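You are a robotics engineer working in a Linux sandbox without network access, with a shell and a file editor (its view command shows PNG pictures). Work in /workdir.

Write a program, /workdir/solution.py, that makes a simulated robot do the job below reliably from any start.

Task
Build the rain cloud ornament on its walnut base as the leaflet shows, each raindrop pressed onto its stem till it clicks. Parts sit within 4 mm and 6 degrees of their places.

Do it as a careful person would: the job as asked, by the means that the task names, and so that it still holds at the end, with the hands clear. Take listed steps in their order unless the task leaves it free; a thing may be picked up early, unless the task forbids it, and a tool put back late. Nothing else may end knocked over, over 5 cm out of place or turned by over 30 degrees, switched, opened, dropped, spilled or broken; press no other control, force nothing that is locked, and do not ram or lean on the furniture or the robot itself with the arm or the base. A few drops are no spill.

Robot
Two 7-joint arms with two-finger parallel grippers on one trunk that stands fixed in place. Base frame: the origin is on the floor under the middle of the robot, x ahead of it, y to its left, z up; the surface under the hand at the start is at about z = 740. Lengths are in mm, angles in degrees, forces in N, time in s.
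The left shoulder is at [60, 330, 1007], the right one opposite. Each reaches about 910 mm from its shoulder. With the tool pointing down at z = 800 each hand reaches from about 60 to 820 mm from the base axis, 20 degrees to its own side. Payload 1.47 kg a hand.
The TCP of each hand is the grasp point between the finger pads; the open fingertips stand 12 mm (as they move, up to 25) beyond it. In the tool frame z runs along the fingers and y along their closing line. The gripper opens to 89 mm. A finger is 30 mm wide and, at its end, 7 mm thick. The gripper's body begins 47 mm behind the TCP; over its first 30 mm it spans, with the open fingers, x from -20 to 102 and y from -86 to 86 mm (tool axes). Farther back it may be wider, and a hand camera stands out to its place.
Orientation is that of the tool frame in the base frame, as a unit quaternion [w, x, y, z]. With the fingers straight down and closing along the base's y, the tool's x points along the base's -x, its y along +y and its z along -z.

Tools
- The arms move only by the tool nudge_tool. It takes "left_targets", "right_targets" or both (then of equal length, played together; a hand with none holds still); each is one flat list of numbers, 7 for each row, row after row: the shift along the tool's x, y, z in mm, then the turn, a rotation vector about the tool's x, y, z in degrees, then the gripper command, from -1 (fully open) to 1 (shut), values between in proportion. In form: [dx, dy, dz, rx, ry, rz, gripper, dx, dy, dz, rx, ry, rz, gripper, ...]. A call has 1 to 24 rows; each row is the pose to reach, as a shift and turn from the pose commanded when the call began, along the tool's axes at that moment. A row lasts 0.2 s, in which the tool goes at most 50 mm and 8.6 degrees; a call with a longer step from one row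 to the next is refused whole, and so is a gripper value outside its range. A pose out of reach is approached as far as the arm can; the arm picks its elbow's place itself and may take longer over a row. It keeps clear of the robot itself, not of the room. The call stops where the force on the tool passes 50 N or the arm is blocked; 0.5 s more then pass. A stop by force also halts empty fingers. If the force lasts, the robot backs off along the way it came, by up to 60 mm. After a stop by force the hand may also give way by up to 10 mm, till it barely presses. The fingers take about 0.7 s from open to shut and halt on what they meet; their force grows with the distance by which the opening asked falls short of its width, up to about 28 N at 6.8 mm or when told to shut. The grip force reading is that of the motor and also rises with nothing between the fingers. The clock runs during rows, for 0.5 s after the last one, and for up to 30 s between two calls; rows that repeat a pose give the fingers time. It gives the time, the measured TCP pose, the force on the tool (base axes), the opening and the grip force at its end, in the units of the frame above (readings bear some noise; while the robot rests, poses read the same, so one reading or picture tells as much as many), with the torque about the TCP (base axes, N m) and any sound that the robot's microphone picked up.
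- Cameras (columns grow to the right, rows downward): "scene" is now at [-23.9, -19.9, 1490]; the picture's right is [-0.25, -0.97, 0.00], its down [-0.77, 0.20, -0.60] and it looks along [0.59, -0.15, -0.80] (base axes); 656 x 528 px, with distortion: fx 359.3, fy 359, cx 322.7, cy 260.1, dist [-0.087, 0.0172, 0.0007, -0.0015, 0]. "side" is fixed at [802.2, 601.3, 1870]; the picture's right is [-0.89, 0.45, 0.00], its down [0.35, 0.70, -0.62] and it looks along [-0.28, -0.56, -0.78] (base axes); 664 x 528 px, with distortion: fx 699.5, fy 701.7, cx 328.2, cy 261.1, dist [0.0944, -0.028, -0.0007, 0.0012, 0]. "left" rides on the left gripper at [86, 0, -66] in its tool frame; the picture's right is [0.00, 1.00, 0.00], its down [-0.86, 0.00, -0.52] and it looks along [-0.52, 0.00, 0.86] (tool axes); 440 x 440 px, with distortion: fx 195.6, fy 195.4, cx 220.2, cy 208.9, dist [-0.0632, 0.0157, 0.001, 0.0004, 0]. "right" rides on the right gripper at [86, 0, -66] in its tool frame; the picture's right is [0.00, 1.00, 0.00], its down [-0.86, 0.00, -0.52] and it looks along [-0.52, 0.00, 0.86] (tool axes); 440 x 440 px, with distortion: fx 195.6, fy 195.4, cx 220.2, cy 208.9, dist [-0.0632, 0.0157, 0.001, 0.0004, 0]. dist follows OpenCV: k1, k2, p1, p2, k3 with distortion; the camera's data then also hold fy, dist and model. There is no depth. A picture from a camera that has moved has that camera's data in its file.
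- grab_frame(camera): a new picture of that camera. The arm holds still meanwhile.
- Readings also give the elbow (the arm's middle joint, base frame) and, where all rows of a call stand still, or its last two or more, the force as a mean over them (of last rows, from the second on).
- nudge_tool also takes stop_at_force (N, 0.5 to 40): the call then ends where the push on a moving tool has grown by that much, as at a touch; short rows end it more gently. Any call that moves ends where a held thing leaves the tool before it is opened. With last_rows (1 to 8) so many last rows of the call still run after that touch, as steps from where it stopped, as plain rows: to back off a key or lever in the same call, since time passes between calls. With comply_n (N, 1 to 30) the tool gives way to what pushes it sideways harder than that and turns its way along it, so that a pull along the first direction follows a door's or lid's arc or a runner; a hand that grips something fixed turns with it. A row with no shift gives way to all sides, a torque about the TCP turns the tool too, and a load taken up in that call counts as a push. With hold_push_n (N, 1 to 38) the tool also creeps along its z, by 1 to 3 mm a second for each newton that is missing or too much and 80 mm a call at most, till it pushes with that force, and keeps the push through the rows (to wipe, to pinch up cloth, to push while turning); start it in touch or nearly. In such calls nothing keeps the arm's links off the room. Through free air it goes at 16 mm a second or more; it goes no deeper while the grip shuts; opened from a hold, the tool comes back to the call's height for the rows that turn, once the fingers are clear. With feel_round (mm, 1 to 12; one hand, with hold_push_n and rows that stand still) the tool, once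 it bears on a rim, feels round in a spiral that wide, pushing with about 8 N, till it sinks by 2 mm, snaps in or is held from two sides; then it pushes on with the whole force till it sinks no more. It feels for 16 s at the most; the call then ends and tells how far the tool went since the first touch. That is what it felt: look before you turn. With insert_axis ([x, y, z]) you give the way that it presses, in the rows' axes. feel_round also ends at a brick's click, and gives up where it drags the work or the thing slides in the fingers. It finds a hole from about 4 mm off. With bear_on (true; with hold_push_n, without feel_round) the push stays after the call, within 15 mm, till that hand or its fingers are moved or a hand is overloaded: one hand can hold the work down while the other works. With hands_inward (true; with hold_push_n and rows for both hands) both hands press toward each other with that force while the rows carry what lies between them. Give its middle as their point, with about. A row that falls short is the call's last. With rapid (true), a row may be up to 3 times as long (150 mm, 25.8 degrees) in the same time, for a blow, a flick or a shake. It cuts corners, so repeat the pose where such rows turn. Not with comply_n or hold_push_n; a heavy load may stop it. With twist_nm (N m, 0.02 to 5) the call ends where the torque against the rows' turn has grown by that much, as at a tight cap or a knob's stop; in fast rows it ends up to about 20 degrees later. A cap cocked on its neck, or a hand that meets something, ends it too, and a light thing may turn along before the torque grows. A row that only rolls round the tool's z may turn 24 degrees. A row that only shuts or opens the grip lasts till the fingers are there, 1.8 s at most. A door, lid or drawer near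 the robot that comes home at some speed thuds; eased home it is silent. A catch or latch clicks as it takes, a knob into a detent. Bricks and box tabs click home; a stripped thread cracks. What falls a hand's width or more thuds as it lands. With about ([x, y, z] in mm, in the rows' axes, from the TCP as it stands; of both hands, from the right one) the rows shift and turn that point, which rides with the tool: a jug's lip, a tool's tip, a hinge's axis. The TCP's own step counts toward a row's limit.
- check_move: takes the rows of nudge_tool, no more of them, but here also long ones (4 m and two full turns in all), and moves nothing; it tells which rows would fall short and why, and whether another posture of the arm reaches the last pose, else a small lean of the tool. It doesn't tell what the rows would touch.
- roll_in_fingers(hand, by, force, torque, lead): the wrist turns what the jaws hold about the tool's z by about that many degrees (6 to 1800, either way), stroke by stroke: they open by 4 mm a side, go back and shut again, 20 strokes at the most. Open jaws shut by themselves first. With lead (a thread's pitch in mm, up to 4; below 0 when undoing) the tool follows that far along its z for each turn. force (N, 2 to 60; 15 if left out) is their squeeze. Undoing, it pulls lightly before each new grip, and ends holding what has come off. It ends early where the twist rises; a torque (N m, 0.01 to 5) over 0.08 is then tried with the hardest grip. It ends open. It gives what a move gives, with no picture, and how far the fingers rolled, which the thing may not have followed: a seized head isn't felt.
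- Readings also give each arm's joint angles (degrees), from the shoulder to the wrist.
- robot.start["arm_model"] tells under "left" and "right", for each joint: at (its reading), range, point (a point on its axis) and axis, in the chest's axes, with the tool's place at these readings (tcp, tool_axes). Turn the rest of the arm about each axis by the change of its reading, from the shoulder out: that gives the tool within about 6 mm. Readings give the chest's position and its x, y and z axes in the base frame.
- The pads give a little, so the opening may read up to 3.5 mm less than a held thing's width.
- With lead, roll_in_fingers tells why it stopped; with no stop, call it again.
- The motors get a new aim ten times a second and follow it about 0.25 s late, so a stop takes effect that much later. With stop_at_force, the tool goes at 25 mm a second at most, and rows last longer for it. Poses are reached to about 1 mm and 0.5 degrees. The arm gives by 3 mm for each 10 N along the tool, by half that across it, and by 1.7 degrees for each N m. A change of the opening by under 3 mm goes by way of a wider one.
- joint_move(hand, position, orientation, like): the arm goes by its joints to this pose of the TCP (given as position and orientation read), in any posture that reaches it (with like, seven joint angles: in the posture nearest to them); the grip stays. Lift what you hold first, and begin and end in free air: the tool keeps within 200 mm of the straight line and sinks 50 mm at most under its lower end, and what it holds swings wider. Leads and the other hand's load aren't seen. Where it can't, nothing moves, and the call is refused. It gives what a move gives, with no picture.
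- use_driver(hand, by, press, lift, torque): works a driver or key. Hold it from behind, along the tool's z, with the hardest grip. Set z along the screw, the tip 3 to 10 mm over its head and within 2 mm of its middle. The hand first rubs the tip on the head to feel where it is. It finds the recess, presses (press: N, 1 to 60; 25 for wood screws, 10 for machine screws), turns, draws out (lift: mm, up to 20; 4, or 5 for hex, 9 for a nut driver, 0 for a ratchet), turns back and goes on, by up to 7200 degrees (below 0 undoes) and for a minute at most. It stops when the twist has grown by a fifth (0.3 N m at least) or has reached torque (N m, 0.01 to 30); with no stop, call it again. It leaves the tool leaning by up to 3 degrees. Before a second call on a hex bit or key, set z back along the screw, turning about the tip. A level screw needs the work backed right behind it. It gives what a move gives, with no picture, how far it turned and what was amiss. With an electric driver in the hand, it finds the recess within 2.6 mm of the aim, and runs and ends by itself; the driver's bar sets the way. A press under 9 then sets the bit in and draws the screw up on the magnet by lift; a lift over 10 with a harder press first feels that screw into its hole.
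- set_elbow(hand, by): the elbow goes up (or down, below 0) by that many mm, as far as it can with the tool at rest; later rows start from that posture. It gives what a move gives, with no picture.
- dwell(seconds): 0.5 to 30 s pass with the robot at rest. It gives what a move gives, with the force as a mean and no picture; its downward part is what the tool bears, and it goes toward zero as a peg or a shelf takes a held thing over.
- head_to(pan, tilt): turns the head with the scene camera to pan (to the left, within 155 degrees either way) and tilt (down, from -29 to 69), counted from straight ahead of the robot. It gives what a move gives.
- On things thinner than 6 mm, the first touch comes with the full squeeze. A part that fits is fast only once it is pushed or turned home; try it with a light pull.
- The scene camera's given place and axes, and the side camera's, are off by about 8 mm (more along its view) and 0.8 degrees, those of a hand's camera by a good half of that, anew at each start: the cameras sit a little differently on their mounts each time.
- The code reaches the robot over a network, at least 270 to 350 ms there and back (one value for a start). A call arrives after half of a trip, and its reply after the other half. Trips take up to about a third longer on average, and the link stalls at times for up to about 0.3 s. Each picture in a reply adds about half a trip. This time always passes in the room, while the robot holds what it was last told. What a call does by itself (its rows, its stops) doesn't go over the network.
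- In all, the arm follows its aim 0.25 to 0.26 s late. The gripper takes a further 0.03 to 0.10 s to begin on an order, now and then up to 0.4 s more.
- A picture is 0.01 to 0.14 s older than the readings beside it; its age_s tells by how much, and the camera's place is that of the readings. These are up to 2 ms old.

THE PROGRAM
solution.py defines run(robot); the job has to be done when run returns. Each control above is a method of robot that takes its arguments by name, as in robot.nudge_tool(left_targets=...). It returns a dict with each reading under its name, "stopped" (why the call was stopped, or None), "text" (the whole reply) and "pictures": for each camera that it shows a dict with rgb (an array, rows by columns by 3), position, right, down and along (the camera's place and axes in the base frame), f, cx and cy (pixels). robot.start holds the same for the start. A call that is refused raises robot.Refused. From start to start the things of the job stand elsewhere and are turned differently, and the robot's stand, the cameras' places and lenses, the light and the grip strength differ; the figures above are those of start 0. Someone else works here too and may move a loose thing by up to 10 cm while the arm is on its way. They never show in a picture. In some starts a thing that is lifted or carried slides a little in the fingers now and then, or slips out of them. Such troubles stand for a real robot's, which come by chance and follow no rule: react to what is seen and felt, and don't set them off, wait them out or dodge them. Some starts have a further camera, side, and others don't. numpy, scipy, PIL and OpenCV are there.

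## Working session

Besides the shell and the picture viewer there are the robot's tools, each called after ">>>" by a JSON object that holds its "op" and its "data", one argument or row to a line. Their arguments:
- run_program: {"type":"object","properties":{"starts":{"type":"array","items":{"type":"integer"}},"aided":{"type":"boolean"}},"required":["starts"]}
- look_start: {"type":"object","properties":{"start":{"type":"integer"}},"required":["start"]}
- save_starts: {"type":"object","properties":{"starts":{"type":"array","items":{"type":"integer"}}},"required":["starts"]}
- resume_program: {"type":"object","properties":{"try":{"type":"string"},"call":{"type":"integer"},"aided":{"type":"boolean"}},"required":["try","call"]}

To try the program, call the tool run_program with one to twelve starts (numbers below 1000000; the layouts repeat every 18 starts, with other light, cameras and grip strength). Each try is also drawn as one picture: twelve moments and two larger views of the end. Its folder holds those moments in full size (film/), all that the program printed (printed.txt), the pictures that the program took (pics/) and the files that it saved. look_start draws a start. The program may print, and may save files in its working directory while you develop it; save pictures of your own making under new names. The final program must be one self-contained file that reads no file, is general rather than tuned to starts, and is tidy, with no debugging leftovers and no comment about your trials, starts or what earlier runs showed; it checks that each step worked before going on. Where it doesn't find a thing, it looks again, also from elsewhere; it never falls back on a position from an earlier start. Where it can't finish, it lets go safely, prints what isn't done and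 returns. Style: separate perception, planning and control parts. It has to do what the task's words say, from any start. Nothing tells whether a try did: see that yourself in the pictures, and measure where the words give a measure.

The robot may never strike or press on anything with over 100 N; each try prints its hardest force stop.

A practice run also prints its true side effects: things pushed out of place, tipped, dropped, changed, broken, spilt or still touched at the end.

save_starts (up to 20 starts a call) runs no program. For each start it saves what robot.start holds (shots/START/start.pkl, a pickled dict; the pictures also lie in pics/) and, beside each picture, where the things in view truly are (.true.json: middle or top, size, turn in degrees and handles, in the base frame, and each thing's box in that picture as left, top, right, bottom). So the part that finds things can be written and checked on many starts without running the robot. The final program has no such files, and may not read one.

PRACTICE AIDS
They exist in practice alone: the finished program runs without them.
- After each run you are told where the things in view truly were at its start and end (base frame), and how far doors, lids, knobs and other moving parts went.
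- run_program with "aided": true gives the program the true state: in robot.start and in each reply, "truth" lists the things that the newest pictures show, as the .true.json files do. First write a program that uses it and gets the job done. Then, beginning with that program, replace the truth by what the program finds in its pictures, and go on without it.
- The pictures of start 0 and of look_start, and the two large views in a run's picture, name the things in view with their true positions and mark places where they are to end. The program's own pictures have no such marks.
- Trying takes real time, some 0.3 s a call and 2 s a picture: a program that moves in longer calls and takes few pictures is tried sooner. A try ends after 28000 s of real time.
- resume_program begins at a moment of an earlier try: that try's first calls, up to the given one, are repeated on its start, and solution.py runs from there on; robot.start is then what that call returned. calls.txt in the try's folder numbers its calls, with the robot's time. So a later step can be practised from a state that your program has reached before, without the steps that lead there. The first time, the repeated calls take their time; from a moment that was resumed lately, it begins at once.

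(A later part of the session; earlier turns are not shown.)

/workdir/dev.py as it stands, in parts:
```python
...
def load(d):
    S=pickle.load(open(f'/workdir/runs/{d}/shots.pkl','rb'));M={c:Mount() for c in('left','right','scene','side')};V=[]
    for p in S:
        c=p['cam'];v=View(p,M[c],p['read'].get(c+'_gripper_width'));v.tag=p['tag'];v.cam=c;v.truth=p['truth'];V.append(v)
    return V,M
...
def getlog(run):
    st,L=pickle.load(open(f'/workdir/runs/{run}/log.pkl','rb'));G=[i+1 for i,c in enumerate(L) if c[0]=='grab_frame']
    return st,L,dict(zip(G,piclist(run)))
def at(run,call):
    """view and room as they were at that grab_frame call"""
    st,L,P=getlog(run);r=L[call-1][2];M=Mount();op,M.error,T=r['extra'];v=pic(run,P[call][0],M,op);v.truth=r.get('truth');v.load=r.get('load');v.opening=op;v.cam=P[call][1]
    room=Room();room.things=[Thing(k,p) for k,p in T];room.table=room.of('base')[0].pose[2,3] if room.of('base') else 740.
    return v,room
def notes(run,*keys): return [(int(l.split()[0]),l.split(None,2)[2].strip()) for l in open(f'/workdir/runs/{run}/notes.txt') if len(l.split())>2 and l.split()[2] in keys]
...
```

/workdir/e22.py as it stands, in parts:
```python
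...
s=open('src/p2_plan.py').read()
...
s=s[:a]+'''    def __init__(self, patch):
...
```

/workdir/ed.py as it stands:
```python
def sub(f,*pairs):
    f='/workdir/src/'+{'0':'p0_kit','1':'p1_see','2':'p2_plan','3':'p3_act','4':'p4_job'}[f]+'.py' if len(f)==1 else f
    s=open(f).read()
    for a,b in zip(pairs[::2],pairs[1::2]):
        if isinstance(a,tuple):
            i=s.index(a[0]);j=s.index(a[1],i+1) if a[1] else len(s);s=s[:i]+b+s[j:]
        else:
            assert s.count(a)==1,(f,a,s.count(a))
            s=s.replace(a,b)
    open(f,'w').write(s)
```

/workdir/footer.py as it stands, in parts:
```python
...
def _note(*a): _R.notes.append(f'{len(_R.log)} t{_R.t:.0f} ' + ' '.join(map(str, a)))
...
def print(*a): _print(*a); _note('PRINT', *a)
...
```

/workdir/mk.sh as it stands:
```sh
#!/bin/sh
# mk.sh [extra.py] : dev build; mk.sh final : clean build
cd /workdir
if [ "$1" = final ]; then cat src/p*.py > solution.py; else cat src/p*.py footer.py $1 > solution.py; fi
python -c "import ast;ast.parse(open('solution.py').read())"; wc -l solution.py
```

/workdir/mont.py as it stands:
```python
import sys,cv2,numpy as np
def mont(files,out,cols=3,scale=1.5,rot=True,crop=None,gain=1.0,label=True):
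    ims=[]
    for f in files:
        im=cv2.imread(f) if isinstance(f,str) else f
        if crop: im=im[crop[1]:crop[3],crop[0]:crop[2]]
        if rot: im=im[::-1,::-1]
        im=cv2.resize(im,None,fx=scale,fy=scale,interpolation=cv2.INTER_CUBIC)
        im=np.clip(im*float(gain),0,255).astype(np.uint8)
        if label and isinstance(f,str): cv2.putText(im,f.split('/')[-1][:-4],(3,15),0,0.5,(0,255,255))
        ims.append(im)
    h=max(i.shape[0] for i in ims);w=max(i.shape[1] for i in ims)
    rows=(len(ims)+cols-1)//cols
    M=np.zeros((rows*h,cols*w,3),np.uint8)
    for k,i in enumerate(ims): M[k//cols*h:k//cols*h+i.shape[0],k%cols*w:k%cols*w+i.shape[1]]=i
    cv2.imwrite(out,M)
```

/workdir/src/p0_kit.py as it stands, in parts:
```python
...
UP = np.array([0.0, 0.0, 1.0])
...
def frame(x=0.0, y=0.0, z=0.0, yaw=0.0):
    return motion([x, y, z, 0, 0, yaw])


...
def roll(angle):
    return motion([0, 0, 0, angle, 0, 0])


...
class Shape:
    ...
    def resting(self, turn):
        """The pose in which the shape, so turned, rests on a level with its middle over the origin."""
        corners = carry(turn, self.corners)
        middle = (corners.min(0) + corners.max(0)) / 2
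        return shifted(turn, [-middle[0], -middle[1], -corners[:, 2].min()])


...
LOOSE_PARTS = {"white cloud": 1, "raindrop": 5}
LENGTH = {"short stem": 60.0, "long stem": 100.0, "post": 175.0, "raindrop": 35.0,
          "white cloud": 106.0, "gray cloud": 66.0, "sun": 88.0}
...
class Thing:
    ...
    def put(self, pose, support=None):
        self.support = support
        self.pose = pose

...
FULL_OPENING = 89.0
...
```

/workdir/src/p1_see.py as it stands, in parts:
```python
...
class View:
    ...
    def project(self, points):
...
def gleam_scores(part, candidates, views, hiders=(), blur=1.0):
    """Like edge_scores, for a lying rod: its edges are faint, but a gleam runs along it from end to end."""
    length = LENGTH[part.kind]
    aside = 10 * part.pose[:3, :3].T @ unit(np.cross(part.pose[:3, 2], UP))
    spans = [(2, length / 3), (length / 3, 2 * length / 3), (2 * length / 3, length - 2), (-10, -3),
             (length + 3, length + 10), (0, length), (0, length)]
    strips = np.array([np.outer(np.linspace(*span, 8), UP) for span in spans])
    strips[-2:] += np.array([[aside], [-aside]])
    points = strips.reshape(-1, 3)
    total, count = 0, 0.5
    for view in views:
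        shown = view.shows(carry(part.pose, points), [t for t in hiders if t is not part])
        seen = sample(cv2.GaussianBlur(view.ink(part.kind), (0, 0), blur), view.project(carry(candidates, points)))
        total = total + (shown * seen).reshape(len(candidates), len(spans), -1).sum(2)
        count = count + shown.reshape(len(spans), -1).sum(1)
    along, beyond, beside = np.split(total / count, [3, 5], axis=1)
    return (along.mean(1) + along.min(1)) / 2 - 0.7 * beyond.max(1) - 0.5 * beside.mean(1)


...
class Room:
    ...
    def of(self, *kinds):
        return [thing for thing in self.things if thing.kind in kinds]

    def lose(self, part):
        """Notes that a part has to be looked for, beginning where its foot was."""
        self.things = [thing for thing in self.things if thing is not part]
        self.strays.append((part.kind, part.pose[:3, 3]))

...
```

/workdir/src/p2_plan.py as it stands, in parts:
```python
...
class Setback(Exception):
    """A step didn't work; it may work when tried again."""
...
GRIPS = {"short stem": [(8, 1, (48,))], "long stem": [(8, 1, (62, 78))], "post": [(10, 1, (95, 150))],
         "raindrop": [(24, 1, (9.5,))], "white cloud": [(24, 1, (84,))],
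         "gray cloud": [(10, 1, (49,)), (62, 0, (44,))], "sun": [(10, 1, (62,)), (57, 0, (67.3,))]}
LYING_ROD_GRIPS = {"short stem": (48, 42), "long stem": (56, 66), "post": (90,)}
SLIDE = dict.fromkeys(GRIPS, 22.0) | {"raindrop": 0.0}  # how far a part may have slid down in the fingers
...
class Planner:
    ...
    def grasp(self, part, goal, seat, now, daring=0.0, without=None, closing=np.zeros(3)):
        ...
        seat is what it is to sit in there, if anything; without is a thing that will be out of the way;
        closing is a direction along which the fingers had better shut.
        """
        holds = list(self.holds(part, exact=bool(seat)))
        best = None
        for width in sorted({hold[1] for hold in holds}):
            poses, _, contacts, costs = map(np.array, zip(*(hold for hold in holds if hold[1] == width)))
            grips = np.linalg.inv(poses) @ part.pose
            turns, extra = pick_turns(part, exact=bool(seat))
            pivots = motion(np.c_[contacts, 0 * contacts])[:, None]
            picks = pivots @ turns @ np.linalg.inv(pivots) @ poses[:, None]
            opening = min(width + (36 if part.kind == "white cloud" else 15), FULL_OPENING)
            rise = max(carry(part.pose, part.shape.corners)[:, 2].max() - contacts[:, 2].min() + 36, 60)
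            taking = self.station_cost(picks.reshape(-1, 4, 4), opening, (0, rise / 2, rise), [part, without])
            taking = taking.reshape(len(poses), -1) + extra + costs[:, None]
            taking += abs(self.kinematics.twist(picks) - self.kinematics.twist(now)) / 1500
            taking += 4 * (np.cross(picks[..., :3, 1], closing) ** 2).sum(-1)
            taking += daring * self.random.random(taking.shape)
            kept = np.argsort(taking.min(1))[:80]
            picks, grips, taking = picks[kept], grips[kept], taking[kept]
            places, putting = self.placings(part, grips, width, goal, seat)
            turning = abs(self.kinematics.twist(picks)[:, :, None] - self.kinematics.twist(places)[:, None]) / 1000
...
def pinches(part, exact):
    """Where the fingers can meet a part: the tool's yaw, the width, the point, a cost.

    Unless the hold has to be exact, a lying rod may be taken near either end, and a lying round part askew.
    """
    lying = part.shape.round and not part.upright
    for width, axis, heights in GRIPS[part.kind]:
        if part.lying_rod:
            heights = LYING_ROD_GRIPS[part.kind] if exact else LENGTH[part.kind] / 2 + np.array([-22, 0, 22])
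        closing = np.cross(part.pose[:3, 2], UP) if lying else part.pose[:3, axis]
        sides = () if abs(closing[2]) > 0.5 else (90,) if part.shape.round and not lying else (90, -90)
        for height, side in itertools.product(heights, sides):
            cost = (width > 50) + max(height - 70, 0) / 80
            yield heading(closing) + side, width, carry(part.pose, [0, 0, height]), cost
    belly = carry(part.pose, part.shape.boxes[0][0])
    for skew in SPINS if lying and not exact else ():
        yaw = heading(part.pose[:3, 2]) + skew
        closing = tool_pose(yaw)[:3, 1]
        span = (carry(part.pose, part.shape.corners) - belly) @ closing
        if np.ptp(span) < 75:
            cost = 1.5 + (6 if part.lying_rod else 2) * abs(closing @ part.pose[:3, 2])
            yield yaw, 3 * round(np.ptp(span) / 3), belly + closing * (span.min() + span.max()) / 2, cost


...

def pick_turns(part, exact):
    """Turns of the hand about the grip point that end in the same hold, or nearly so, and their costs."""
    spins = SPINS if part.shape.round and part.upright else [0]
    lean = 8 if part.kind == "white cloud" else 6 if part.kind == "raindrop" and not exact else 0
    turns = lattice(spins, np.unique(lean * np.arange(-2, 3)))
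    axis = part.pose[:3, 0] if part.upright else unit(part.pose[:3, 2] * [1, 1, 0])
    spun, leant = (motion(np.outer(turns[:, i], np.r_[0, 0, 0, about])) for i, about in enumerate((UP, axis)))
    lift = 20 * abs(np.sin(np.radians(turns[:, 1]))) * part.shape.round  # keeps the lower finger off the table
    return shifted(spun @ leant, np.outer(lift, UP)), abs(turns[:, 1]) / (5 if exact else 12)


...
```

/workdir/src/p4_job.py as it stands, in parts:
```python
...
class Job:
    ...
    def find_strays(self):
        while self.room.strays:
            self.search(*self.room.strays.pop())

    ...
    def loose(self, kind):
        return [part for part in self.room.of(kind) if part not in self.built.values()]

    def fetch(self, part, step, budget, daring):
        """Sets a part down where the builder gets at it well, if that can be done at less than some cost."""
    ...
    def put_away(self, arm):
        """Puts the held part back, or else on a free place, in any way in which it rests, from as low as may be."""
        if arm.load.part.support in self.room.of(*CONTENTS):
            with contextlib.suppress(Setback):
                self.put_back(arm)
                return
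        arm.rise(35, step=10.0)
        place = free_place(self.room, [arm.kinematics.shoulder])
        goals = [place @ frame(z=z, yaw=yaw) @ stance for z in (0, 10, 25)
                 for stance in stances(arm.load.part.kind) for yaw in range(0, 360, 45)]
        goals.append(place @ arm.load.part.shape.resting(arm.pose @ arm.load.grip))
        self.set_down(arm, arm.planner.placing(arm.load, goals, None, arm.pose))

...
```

```bash
cd /workdir && sed -i "s/\['025_start61.*/['016_start60','015_start43','016_start62','015_start27','025_start64','025_start47']/" mc.py; export OMP_NUM_THREADS=1 OPENBLAS_NUM_THREADS=1; (python mc.py 0 10 "short stem,long stem,post,raindrop,sun,gray cloud" > /tmp/a0 2>&1 & python mc.py 1 10 "short stem,long stem,post,raindrop,sun,gray cloud" > /tmp/a1 2>&1; wait); tail /tmp/a0 /tmp/a1
```

```text
==> /tmp/a0 <==
  File "/workdir/mc.py", line 35, in <module>
    for J,t,step in cases(run,k):
                    ~~~~~^^^^^^^
  File "/workdir/mc.py", line 23, in cases
    J=Job(Rb);r,J.built,J.base,src=state(run)[k];J.room.__dict__.update(r.__dict__);R=J.room
                                   ~~~~~^^^^^
  File "/workdir/mc.py", line 11, in state
    c=[(c,t) for c,t in notes(run,'TAKE') if t[2:].startswith(k)][-1];J=job_at(run,c[0]);out[k]=(J.room,J.built,J.base,vec(c[1]))
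      ~~~~~~~~~~~~~~~~~~~~~~~~~~~~~~~~~~~~~~~~~~~~~~~~~~~~~~~~~~~^^^^
IndexError: list index out of range

==> /tmp/a1 <==
  File "/workdir/mc.py", line 35, in <module>
    for J,t,step in cases(run,k):
                    ~~~~~^^^^^^^
  File "/workdir/mc.py", line 23, in cases
    J=Job(Rb);r,J.built,J.base,src=state(run)[k];J.room.__dict__.update(r.__dict__);R=J.room
                                   ~~~~~^^^^^
  File "/workdir/mc.py", line 11, in state
    c=[(c,t) for c,t in notes(run,'TAKE') if t[2:].startswith(k)][-1];J=job_at(run,c[0]);out[k]=(J.room,J.built,J.base,vec(c[1]))
      ~~~~~~~~~~~~~~~~~~~~~~~~~~~~~~~~~~~~~~~~~~~~~~~~~~~~~~~~~~~^^^^
IndexError: list index out of range
```

```bash
cd /workdir && python - <<'EOF'
from dev import *
print(notes('028_start84','TAKE')[:3],LENGTH.keys())
print([ (k,len([1 for c,t in notes('028_start84','TAKE') if t[2:].startswith(k)])) for k in LENGTH])
print(notes('016_start60','TAKE')[:1],notes('015_start43','TAKE')[:1])
EOF
ls /tmp/mc_*
```

```text
[(36, 'TAKE r short stem [646.   0. 802.] yaw0 tilt7 cost1.2'), (56, 'TAKE r short stem [645.  42. 802.] yaw150 tilt-15 cost1.1'), (71, 'TAKE r short stem [645. -39. 802.] yaw165 tilt-15 cost1.1')] dict_keys(['short stem', 'long stem', 'post', 'raindrop', 'white cloud', 'gray cloud', 'sun'])
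[('short stem', 0), ('long stem', 0), ('post', 0), ('raindrop', 0), ('white cloud', 0), ('gray cloud', 0), ('sun', 0)]
[(36, 'TAKE r short stem [595.  92. 802.] yaw165 tilt-15 cost1.4')] [(36, 'TAKE r short stem [597.  50. 803.] yaw0 tilt7 cost1.3')]ls: cannot access '/tmp/mc_*': No such file or directory
```

```bash
cd /workdir && sed -i "s/t\[2:\].startswith/t[7:].startswith/" mc.py; export OMP_NUM_THREADS=1 OPENBLAS_NUM_THREADS=1; (python mc.py 0 10 "short stem,long stem,post,raindrop,sun,gray cloud" > /tmp/a0 2>&1 & python mc.py 1 10 "short stem,long stem,post,raindrop,sun,gray cloud" > /tmp/a1 2>&1; wait); tail -n 7 /tmp/a0 /tmp/a1
```

```text
Still running in the background as job /tmp/bash_jobs.1000/75d48d5fefa1 (pid 12174).
```

```bash
tail -n 7 /tmp/a0 /tmp/a1
```

```text
==> /tmp/a0 <==
short stem 0 / 90 734
long stem 3 / 90 180
post 8 / 90 96
raindrop 1 / 90 208
sun 14 / 90 15
gray cloud 29 / 90 19

==> /tmp/a1 <==
short stem 3 / 90 753
long stem 12 / 90 217
post 16 / 90 105
raindrop 0 / 90 180
sun 18 / 90 15
gray cloud 31 / 90 17
```

```bash
cd /workdir && cat > e27.py <<'EOF'
from ed import sub
sub('2',
'''LYING_ROD_GRIPS =''','''SPARE_GRIPS = {"gray cloud": [(16, 0, (11,)), (66, 2, (33,))], "sun": [(16, 0, (11,))]}  # only to move a part
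LYING_ROD_GRIPS =''',
'''    for width, axis, heights in GRIPS[part.kind]:
        if part.lying_rod:
            heights = LYING_ROD_GRIPS[part.kind] if exact else LENGTH[part.kind] / 2 + np.array([-22, 0, 22])
''','''    length = LENGTH[part.kind]
    for width, axis, heights in GRIPS[part.kind] + ([] if exact or part.upright else SPARE_GRIPS.get(part.kind, [])):
        if part.lying_rod:
            heights = LYING_ROD_GRIPS[part.kind] if exact else np.linspace(8, length - 8, 3 + 2 * int(length / 80))
''',
'''            cost = (width > 50) + max(height - 70, 0) / 80
''','''            cost = (width > 50) + (max(height - 70, 0) if exact else abs(height - length / 2)) / 80
''',
'''6 if part.kind == "raindrop" and not exact else 0''','''0 if exact else 6''',
'''    lift = 20 * abs(np.sin(np.radians(turns[:, 1]))) * part.shape.round  # keeps the lower finger off the table
''','''    lift = (not exact) * opening / 2 * abs(np.sin(np.radians(turns[:, 1])))  # keeps the lower finger off the table
''',
'def pick_turns(part, exact):','def pick_turns(part, exact, opening):',
'''            turns, extra = pick_turns(part, exact=bool(seat))
''','''            opening = min(width + (36 if part.kind == "white cloud" else 15), FULL_OPENING)
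            turns, extra = pick_turns(part, bool(seat), opening)
''',
'''            opening = min(width + (36 if part.kind == "white cloud" else 15), FULL_OPENING)
            rise =''','''            rise =''')
EOF
python e27.py; export OMP_NUM_THREADS=1 OPENBLAS_NUM_THREADS=1; (python mc.py 0 10 "sun,gray cloud,post" v > /tmp/a0 2>&1 & python mc.py 1 10 "sun,gray cloud,post" > /tmp/a1 2>&1; wait); cat /tmp/a0 /tmp/a1
```

```text
sun 0 / 90 31
   028_start86 gray cloud [ 683. -228.  745.] -128
   028_start88 gray cloud [ 689. -348.  745.] -60
   028_start88 gray cloud [ 695. -320.  745.] -37
   028_start92 gray cloud [ 675. -217.  745.] 6
gray cloud 4 / 90 51
post 0 / 90 168
sun 0 / 90 24
gray cloud 7 / 90 48
post 2 / 90 170
```

```bash
cd /workdir && cat > e28.py <<'EOF'
from ed import sub
sub('2',
'''0 if exact else 6''','''6 if part.kind == "raindrop" and not exact else 0''',
'''    lift = (not exact) * opening / 2 * abs(np.sin(np.radians(turns[:, 1])))  # keeps the lower finger off the table
''','''    lift = 20 * abs(np.sin(np.radians(turns[:, 1]))) * part.shape.round  # keeps the lower finger off the table
''','def pick_turns(part, exact, opening):','def pick_turns(part, exact):','pick_turns(part, bool(seat), opening)','pick_turns(part, exact=bool(seat))')
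EOF
python e28.py; export OMP_NUM_THREADS=1 OPENBLAS_NUM_THREADS=1; (python mc.py 0 10 "sun,gray cloud,post,long stem,short stem" v > /tmp/a0 2>&1 & python mc.py 1 10 "sun,gray cloud,post,long stem,short stem" v > /tmp/a1 2>&1; wait); cat /tmp/a0 /tmp/a1
```

```text
Still running in the background as job /tmp/bash_jobs.1000/d36c829c5d3a (pid 12429).
```

```bash
cat /tmp/a0 /tmp/a1
```

```text
sun 0 / 90 21
   028_start86 gray cloud [ 683. -228.  745.] -128
   028_start88 gray cloud [ 689. -348.  745.] -60
   028_start88 gray cloud [ 695. -320.  745.] -37
   028_start92 gray cloud [ 675. -217.  745.] 6
   028_start92 gray cloud [ 489. -425.  745.] -132
   028_start94 gray cloud [ 625. -148.  745.] 45
   016_start62 gray cloud [672. -59. 745.] -155
   025_start64 gray cloud [ 522. -386.  746.] -8
   025_start64 gray cloud [ 509. -317.  746.] 137
gray cloud 9 / 90 39
post 0 / 90 88
   028_start92 long stem [ 639. -229.  744.] -87
long stem 1 / 90 157
short stem 0 / 90 228
   028_start85 sun [ 776. -335.  746.] 118
   028_start91 sun [ 728. -657.  745.] -110
   028_start93 sun [696. -87. 745.] -41
   028_start95 sun [ 596. -446.  745.] -79
sun 4 / 90 21
   028_start85 gray cloud [ 670. -268.  746.] -168
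   028_start85 gray cloud [ 713. -165.  746.] -43
   028_start87 gray cloud [ 665. -261.  745.] -135
   028_start91 gray cloud [ 697. -256.  745.] 118
   028_start91 gray cloud [ 702. -247.  745.] -44
   028_start91 gray cloud [ 670. -273.  745.] -148
   028_start93 gray cloud [ 681. -162.  745.] 126
   015_start43 gray cloud [ 690. -296.  745.] 179
gray cloud 8 / 90 36
   028_start89 post [ 515. -216.  745.] -72
   028_start93 post [ 638. -142.  745.] 85
   028_start95 post [703. 196. 745.] 33
   015_start43 post [ 670. -219.  745.] 85
   025_start47 post [781.  90. 745.] -87
post 5 / 90 99
   028_start87 long stem [587. -46. 744.] 15
   028_start87 long stem [581. -57. 744.] -5
   028_start89 long stem [ 500. -164.  744.] -72
   028_start91 long stem [ 646. -165.  744.] -95
   028_start93 long stem [ 632. -215.  744.] 85
   028_start93 long stem [ 645. -180.  744.] 94
   015_start43 long stem [754. -21. 744.] -90
   015_start43 long stem [ 670. -160.  744.] 85
long stem 8 / 90 191
   028_start91 short stem [ 662. -202.  744.] -52
   028_start91 short stem [614. -88. 744.] -172
   028_start93 short stem [675.   1. 744.] -71
short stem 3 / 90 242
```

```bash
cd /workdir && cat > e29.py <<'EOF'
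from ed import sub
sub('4',
'''        if part.lying_rod:
            self.room.lose(part)  # it may roll
''','''        if part.kind not in LOOSE_PARTS:
            self.room.lose(part)  # it may roll or topple
''',
'''        goals.append(place @ arm.load.part.shape.resting(arm.pose @ arm.load.grip))
''','''        leaning = arm.load.part.shape.resting(arm.pose @ roll(20) @ arm.load.grip)
        goals += [place @ frame(yaw=yaw) @ leaning for yaw in range(0, 360, 90)]
''')
EOF
python e29.py; cat > spare.py <<'EOF'
# each part is first put away on the table, then fetched by a spare or end grip, then seated
_pin = pinches
def pinches(part, exact):
    P = list(_pin(part, exact))
    if not exact and not part.upright and _ONLY:
        if part.lying_rod: P = [p for p in P if p[1] in (8, 10) and np.linalg.norm(p[2] - part.middle) > LENGTH[part.kind] / 2 - 9]
        else: P = [p for p in P if p[1] == (16 if part.kind == 'sun' else _ONLY)]
    return P
_seat = Job.seat
def _seat2(s, arm, step, daring):
    global _ONLY
    if step in _TODO:
        _TODO.remove(step); p = arm.load.part; p.put(p.pose); s.put_away(arm); s.find_strays()
        _ONLY = (16, 66)[_RNG.integers(2)]
        try: _note('FETCHED', [s.fetch(p, step, np.inf, 0) for p in s.loose(step[0]) if not p.support])
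        finally: _ONLY = 0
        raise Setback('test')
    _seat(s, arm, step, daring)
Job.seat = _seat2
_run0 = _run; _ONLY = 0
def _run(robot):
    global _RNG, _TODO, STEPS
    seed = int(abs(robot.start['left_position'][0] * 10 + robot.start['right_position'][1] * 1000)); _RNG = np.random.default_rng(seed)
    STEPS = STEPS[3:4] + STEPS[10:]; _TODO = [STEPS[0], STEPS[2], STEPS[4], STEPS[5]]
    _run0(robot)
EOF
./mk.sh spare.py
```

```text
2307 solution.py
```

>>> {"op": "run_program", "data": {
  "starts": [0,1,12,16],
  "aided": true
}}

```text
start 0: the program ran to its end; ended at 1001 s after 389 calls; force stops 0; side effects: none; picture: runs/035_start0/film.png
truly, at the start (base frame, mm): walnut base middle [422.0, -240.0, 753.0], turned -168.0 degrees; brass post middle [642.0, 110.0, 832.0], turned -90.0 degrees; brass post middle [642.0, -10.0, 832.0], turned -90.0 degrees; short stem middle [598.0, 90.0, 775.0], turned -90.0 degrees; long stem middle [642.0, 70.0, 795.0], turned -90.0 degrees; short stem middle [598.0, 50.0, 775.0], turned -90.0 degrees; long stem middle [642.0, 30.0, 795.0], turned -90.0 degrees; short stem middle [598.0, 10.0, 775.0], turned -90.0 degrees; white cloud middle [707.0, -408.0, 793.0], turned -86.0 degrees; small gray cloud middle [540.0, -410.0, 779.0], turned -90.0 degrees; sun middle [540.0, -500.0, 790.0], turned -90.0 degrees; raindrop middle [605.0, -239.0, 758.0], turned -68.0 degrees; raindrop middle [466.0, 200.0, 758.0], turned -175.0 degrees; raindrop middle [630.0, -181.0, 758.0], turned 31.0 degrees; raindrop middle [494.0, 98.0, 758.0], turned -146.0 degrees; raindrop middle [503.0, -86.0, 758.0], turned 9.0 degrees
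truly, at the end (base frame, mm): walnut base middle [422.0, -240.0, 753.0], turned -168.0 degrees; brass post middle [314.0, -263.0, 835.0], turned -22.0 degrees; brass post middle [529.0, -217.0, 835.0], turned -108.0 degrees; short stem middle [598.0, 90.0, 775.0], turned -90.0 degrees; long stem middle [457.0, -233.0, 798.0], turned -18.0 degrees; short stem middle [598.0, 50.0, 775.0], turned -90.0 degrees; long stem middle [321.0, 81.0, 744.0], turned -87.0 degrees; short stem middle [598.0, 10.0, 775.0], turned -90.0 degrees; white cloud middle [422.0, -240.0, 956.0], turned -168.0 degrees; small gray cloud middle [481.0, -228.0, 1002.0], turned 12.0 degrees; sun middle [364.0, -253.0, 1013.0], turned 12.0 degrees; raindrop middle [605.0, -239.0, 758.0], turned -68.0 degrees; raindrop middle [466.0, 200.0, 758.0], turned -175.0 degrees; raindrop middle [630.0, -181.0, 758.0], turned 31.0 degrees; raindrop middle [494.0, 98.0, 758.0], turned -146.0 degrees; raindrop middle [503.0, -86.0, 758.0], turned 9.0 degrees
long stem at -36 mm: test
post at +110 mm: test
sun at +60 mm: test
gray cloud at -60 mm: test
The ornament is built.
t 1000.4 cpu 104

start 1: the program ran to its end; ended at 1230 s after 471 calls; force stops 0; side effects: none; picture: runs/035_start1/film.png
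truly, at the start (base frame, mm): walnut base middle [585.0, -260.0, 753.0], turned -90.0 degrees; brass post middle [642.0, 60.0, 832.0], turned -90.0 degrees; brass post middle [642.0, -60.0, 832.0], turned -90.0 degrees; short stem middle [598.0, 40.0, 775.0], turned -90.0 degrees; long stem middle [642.0, 20.0, 795.0], turned -90.0 degrees; short stem middle [598.0, 0.0, 775.0], turned -90.0 degrees; long stem middle [642.0, -20.0, 795.0], turned -90.0 degrees; short stem middle [598.0, -40.0, 775.0], turned -90.0 degrees; white cloud middle [671.0, -351.0, 793.0], turned -86.0 degrees; small gray cloud middle [540.0, -460.0, 779.0], turned -90.0 degrees; sun middle [540.0, -550.0, 790.0], turned -90.0 degrees; raindrop middle [382.0, -30.0, 758.0], turned 172.0 degrees; raindrop middle [515.0, -77.0, 758.0], turned 115.0 degrees; raindrop middle [380.0, -278.0, 758.0], turned -170.0 degrees; raindrop middle [707.0, -13.0, 758.0], turned -55.0 degrees; raindrop middle [699.0, -179.0, 758.0], turned 164.0 degrees
truly, at the end (base frame, mm): walnut base middle [585.0, -260.0, 753.0], turned -90.0 degrees; brass post middle [585.0, -370.0, 835.0], turned -27.0 degrees; brass post middle [586.0, -149.0, 835.0], turned -90.0 degrees; short stem middle [598.0, 40.0, 775.0], turned -90.0 degrees; long stem middle [585.0, -224.0, 798.0], turned -105.0 degrees; short stem middle [598.0, 0.0, 775.0], turned -90.0 degrees; long stem middle [320.0, -143.0, 744.0], turned -84.0 degrees; short stem middle [598.0, -40.0, 775.0], turned -90.0 degrees; white cloud middle [586.0, -259.0, 956.0], turned -90.0 degrees; small gray cloud middle [586.0, -199.0, 1002.0], turned 90.0 degrees; sun middle [586.0, -320.0, 1013.0], turned 90.0 degrees; raindrop middle [382.0, -30.0,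 758.0], turned 172.0 degrees; raindrop middle [515.0, -77.0, 758.0], turned 115.0 degrees; raindrop middle [380.0, -278.0, 758.0], turned -170.0 degrees; raindrop middle [707.0, -13.0, 758.0], turned -55.0 degrees; raindrop middle [699.0, -179.0, 758.0], turned 164.0 degrees
long stem at -36 mm: test
post at +110 mm: test
sun at +60 mm: test
gray cloud at -60 mm: test
The ornament is built.
t 1229.6 cpu 116

start 12: the program ran to its end; ended at 1057 s after 400 calls; force stops 0; side effects: none; picture: runs/035_start12/film.png
truly, at the start (base frame, mm): walnut base middle [570.0, -326.0, 753.0], turned 179.0 degrees; brass post middle [692.0, 60.0, 832.0], turned -90.0 degrees; brass post middle [692.0, -60.0, 832.0], turned -90.0 degrees; short stem middle [648.0, 40.0, 775.0], turned -90.0 degrees; long stem middle [692.0, 20.0, 795.0], turned -90.0 degrees; short stem middle [648.0, 0.0, 775.0], turned -90.0 degrees; long stem middle [692.0, -20.0, 795.0], turned -90.0 degrees; short stem middle [648.0, -40.0, 775.0], turned -90.0 degrees; white cloud middle [675.0, -533.0, 793.0], turned -84.0 degrees; small gray cloud middle [590.0, -460.0, 779.0], turned -90.0 degrees; sun middle [590.0, -550.0, 790.0], turned -90.0 degrees; raindrop middle [456.0, -54.0, 758.0], turned -74.0 degrees; raindrop middle [549.0, -241.0, 758.0], turned -72.0 degrees; raindrop middle [596.0, -106.0, 758.0], turned 78.0 degrees; raindrop middle [683.0, -158.0, 758.0], turned 8.0 degrees; raindrop middle [534.0, -75.0, 758.0], turned -132.0 degrees
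truly, at the end (base frame, mm): walnut base middle [570.0, -326.0, 753.0], turned 179.0 degrees; brass post middle [460.0, -324.0, 835.0], turned 161.0 degrees; brass post middle [680.0, -327.0, 835.0], turned -121.0 degrees; short stem middle [648.0, 40.0, 775.0], turned -90.0 degrees; long stem middle [340.0, 120.0, 744.0], turned 88.0 degrees; short stem middle [648.0, 0.0, 775.0], turned -90.0 degrees; long stem middle [606.0, -327.0, 798.0], turned -151.0 degrees; short stem middle [648.0, -40.0, 775.0], turned -90.0 degrees; white cloud middle [570.0, -325.0, 956.0], turned 179.0 degrees; small gray cloud middle [630.0, -325.0, 1002.0], turned -1.0 degrees; sun middle [510.0, -323.0, 1013.0], turned -1.0 degrees; raindrop middle [456.0, -54.0, 758.0], turned -74.0 degrees; raindrop middle [549.0, -241.0, 758.0], turned -72.0 degrees; raindrop middle [596.0, -106.0, 758.0], turned 78.0 degrees; raindrop middle [683.0, -158.0, 758.0], turned 8.0 degrees; raindrop middle [534.0, -75.0, 758.0], turned -132.0 degrees
long stem at -36 mm: test
post at +110 mm: test
sun at +60 mm: test
gray cloud at -60 mm: test
The ornament is built.
t 1057.0 cpu 106

start 16: the program ran to its end; ended at 997 s after 394 calls; force stops 0; side effects: none; picture: runs/035_start16/film.png
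truly, at the start (base frame, mm): walnut base middle [614.0, -302.0, 753.0], turned 90.0 degrees; brass post middle [642.0, 110.0, 832.0], turned -90.0 degrees; brass post middle [642.0, -10.0, 832.0], turned -90.0 degrees; short stem middle [598.0, 90.0, 775.0], turned -90.0 degrees; long stem middle [642.0, 70.0, 795.0], turned -90.0 degrees; short stem middle [598.0, 50.0, 775.0], turned -90.0 degrees; long stem middle [642.0, 30.0, 795.0], turned -90.0 degrees; short stem middle [598.0, 10.0, 775.0], turned -90.0 degrees; white cloud middle [700.0, -401.0, 793.0], turned -87.0 degrees; small gray cloud middle [540.0, -410.0, 779.0], turned -90.0 degrees; sun middle [540.0, -500.0, 790.0], turned -90.0 degrees; raindrop middle [452.0, -38.0, 758.0], turned 117.0 degrees; raindrop middle [585.0, -69.0, 758.0], turned -170.0 degrees; raindrop middle [426.0, -102.0, 758.0], turned -81.0 degrees; raindrop middle [506.0, 175.0, 758.0], turned -95.0 degrees; raindrop middle [469.0, -189.0, 758.0], turned -13.0 degrees
truly, at the end (base frame, mm): walnut base middle [614.0, -302.0, 753.0], turned 90.0 degrees; brass post middle [614.0, -192.0, 835.0], turned -154.0 degrees; brass post middle [614.0, -412.0, 835.0], turned -106.0 degrees; short stem middle [598.0, 90.0, 775.0], turned -90.0 degrees; long stem middle [614.0, -338.0, 798.0], turned -90.0 degrees; short stem middle [598.0, 50.0, 775.0], turned -90.0 degrees; long stem middle [302.0, -98.0, 744.0], turned 48.0 degrees; short stem middle [598.0, 10.0, 775.0], turned -90.0 degrees; white cloud middle [614.0, -302.0, 956.0], turned 90.0 degrees; small gray cloud middle [614.0, -363.0, 1002.0], turned -90.0 degrees; sun middle [614.0, -242.0, 1013.0], turned -90.0 degrees; raindrop middle [452.0, -38.0, 758.0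], turned 117.0 degrees; raindrop middle [585.0, -69.0, 758.0], turned -170.0 degrees; raindrop middle [426.0, -102.0, 758.0], turned -81.0 degrees; raindrop middle [506.0, 175.0, 758.0], turned -95.0 degrees; raindrop middle [469.0, -189.0, 758.0], turned -13.0 degrees
long stem at -36 mm: test
post at +110 mm: test
sun at +60 mm: the sun slipped out of the fingers
gray cloud at -60 mm: test
The ornament is built.
t 997.0 cpu 105
```

```bash
cd /workdir; for s in 0 1 12 16; do grep -E "FETCHED|TAKE|HEARD|STOP" runs/035_start$s/notes.txt | cut -c1-60 | sed 's/\[.*\] //;s/ t[0-9]* / /' | tr '\n' ';'; echo; done; grep -E "FOUND" runs/035_start0/notes.txt | cut -c1-60; cat pm.py
```

```text
34 TAKE r long stem yaw135 tilt-7 cost1;63 TAKE l long stem yaw3 tilt0 cost1.5;78 FETCHED [True];93 TAKE r long stem yaw-120 tilt-15 co;113 TAKE r post yaw-75 tilt-30 cost0.7;126 TAKE r post yaw-90 tilt-30 cost0.9;147 TAKE r post yaw90 tilt0 cost1.9;157 FETCHED [True];176 TAKE r post yaw180 tilt38 cost1.7;199 TAKE r white cloud yaw94 tilt-7;223 TAKE r sun yaw90 tilt-15 cost0.;248 TAKE r sun yaw-3 tilt-30 cost1.8;259 FETCHED [True];272 TAKE r sun yaw42 tilt-37 cost2.7;295 TAKE r gray cloud yaw90 tilt0 c;318 TAKE l gray cloud yaw0 tilt-30 cos;334 FETCHED [True];353 TAKE r gray cloud yaw136 tilt38 co;
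36 TAKE r long stem yaw120 tilt-15 cost;66 TAKE l long stem yaw50 tilt0 cost1.;78 FETCHED [True];97 TAKE r long stem yaw-45 tilt-7 cost;111 TAKE r post yaw-75 tilt-30 cost0.7;127 TAKE r post yaw-90 tilt-30 cost0.7;162 TAKE r post yaw1 tilt0 cost1.7;172 FETCHED [True];191 TAKE r post yaw1 tilt-38 cost1.6;213 TAKE r white cloud yaw94 tilt-2;235 TAKE r sun yaw-90 tilt0 cost0.3;269 TAKE l sun yaw-0 tilt-37 cost1.7;285 FETCHED [True];300 TAKE r sun yaw-1 tilt-38 cost4.8;324 TAKE r gray cloud yaw-90 tilt0 ;357 TAKE l gray cloud yaw90 tilt0 cost;375 FETCHED [True];421 TAKE r gray cloud yaw90 tilt45 co;
36 TAKE r long stem yaw-120 tilt-15 cos;63 TAKE r long stem yaw-48 tilt0 cost1;73 FETCHED [True];88 TAKE r long stem yaw150 tilt-15 cos;107 TAKE r post yaw135 tilt-30 cost0.7;122 TAKE r post yaw-105 tilt-30 cost0.;148 TAKE l post yaw1 tilt0 cost1.7;161 FETCHED [True];180 TAKE r post yaw-44 tilt-38 cost;197 TAKE r white cloud yaw97 tilt0 ;224 TAKE r sun yaw90 tilt0 cost0.3;246 TAKE l sun yaw-0 tilt-30 cost1.6;260 FETCHED [True];275 TAKE r sun yaw1 tilt-38 cost2.5;292 TAKE r gray cloud yaw90 tilt15 ;314 TAKE l gray cloud yaw3 tilt-30 cos;328 FETCHED [True];344 TAKE r gray cloud yaw5 tilt-37 ;
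36 TAKE r long stem yaw135 tilt-7 cost1;61 TAKE r long stem yaw48 tilt0 cost2.;71 FETCHED [True];84 TAKE r long stem yaw-120 tilt-15 co;98 TAKE r post yaw-90 tilt-30 cost0.7;111 TAKE r post yaw-90 tilt-30 cost0.8;136 TAKE r post yaw-179 tilt0 cost1.7;146 FETCHED [True];163 TAKE r post yaw-179 tilt38 cost1.6;198 TAKE r white cloud yaw93 tilt-3;222 TAKE r sun yaw90 tilt0 cost0.4;243 TAKE l sun yaw-0 tilt-38 cost1.7;254 STOP stopped in row 8 (left hand): the held thing l;273 TAKE r sun yaw0 tilt-38 cost2.8;292 TAKE r gray cloud yaw90 tilt38 ;320 TAKE l gray cloud yaw-80 tilt-37 c;336 FETCHED [True];351 TAKE r gray cloud yaw11 tilt-37 co;
63 t160 FOUND True [404.9 -26.5 744.1] [1.0, 0.06, 0.0] {'na
93 t244 FOUND True [320.4  82.  744.1] [1.0, 0.05, -0.0] {'n
147 t386 FOUND True [370.1 -47.  745.1] [0.01, 1.0, 0.0] {'n
176 t461 FOUND True [301.4 200.1 745.1] [1.0, -0.0, -0.0] {'
248 t639 FOUND True [407.3 -40.3 745.1] [1.0, -0.05, 0.0] {'
272 t695 FOUND True [299.7  -0.1 745.1] [0.74, 0.67, 0.0] {'
318 t804 FOUND True [395.6 -40.2 745.1] [1.0, 0.0, 0.0] {'na
353 t900 FOUND True [299.6   0.4 745.1] [0.71, -0.7, 0.0] {'
import sys,glob,cv2,numpy as np
run=sys.argv[1]; cols=int(sys.argv[2]); ims=[]
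for n in sys.argv[3:]:
    f=glob.glob(f'/workdir/runs/{run}/pics/{int(n):03d}_*.png')[0]; im=cv2.resize(cv2.imread(f),(440,440)); im=np.clip(im*1.3,0,255).astype(np.uint8)
    cv2.putText(im,n,(5,430),0,0.7,(0,255,255),2); ims.append(im)
while len(ims)%cols: ims.append(ims[0]*0)
cv2.imwrite('/tmp/m.png',np.vstack([np.hstack(ims[i:i+cols]) for i in range(0,len(ims),cols)]))
```

```bash
cd /workdir && python - <<'EOF'
from dev import *
ims=[]
for run in ('034_start1','035_start1','034_start16','035_start16'):
    st,L,P=getlog(run)
    for c in sorted(P)[-2:]:
        v,room=at(run,c);p=v.project(room.of('white cloud')[0].middle+40*UP)
        im=cv2.getRectSubPix(np.ascontiguousarray(v.rgb[...,::-1]).astype(np.uint8),(150,110),(float(p[0]),float(p[1])));ims.append(cv2.resize(im,None,fx=2,fy=2,interpolation=cv2.INTER_CUBIC))
cv2.imwrite('/tmp/m.png',np.vstack([np.hstack(ims[:4]),np.hstack(ims[4:])]))
EOF
./mk.sh
```

```text
2282 solution.py
```

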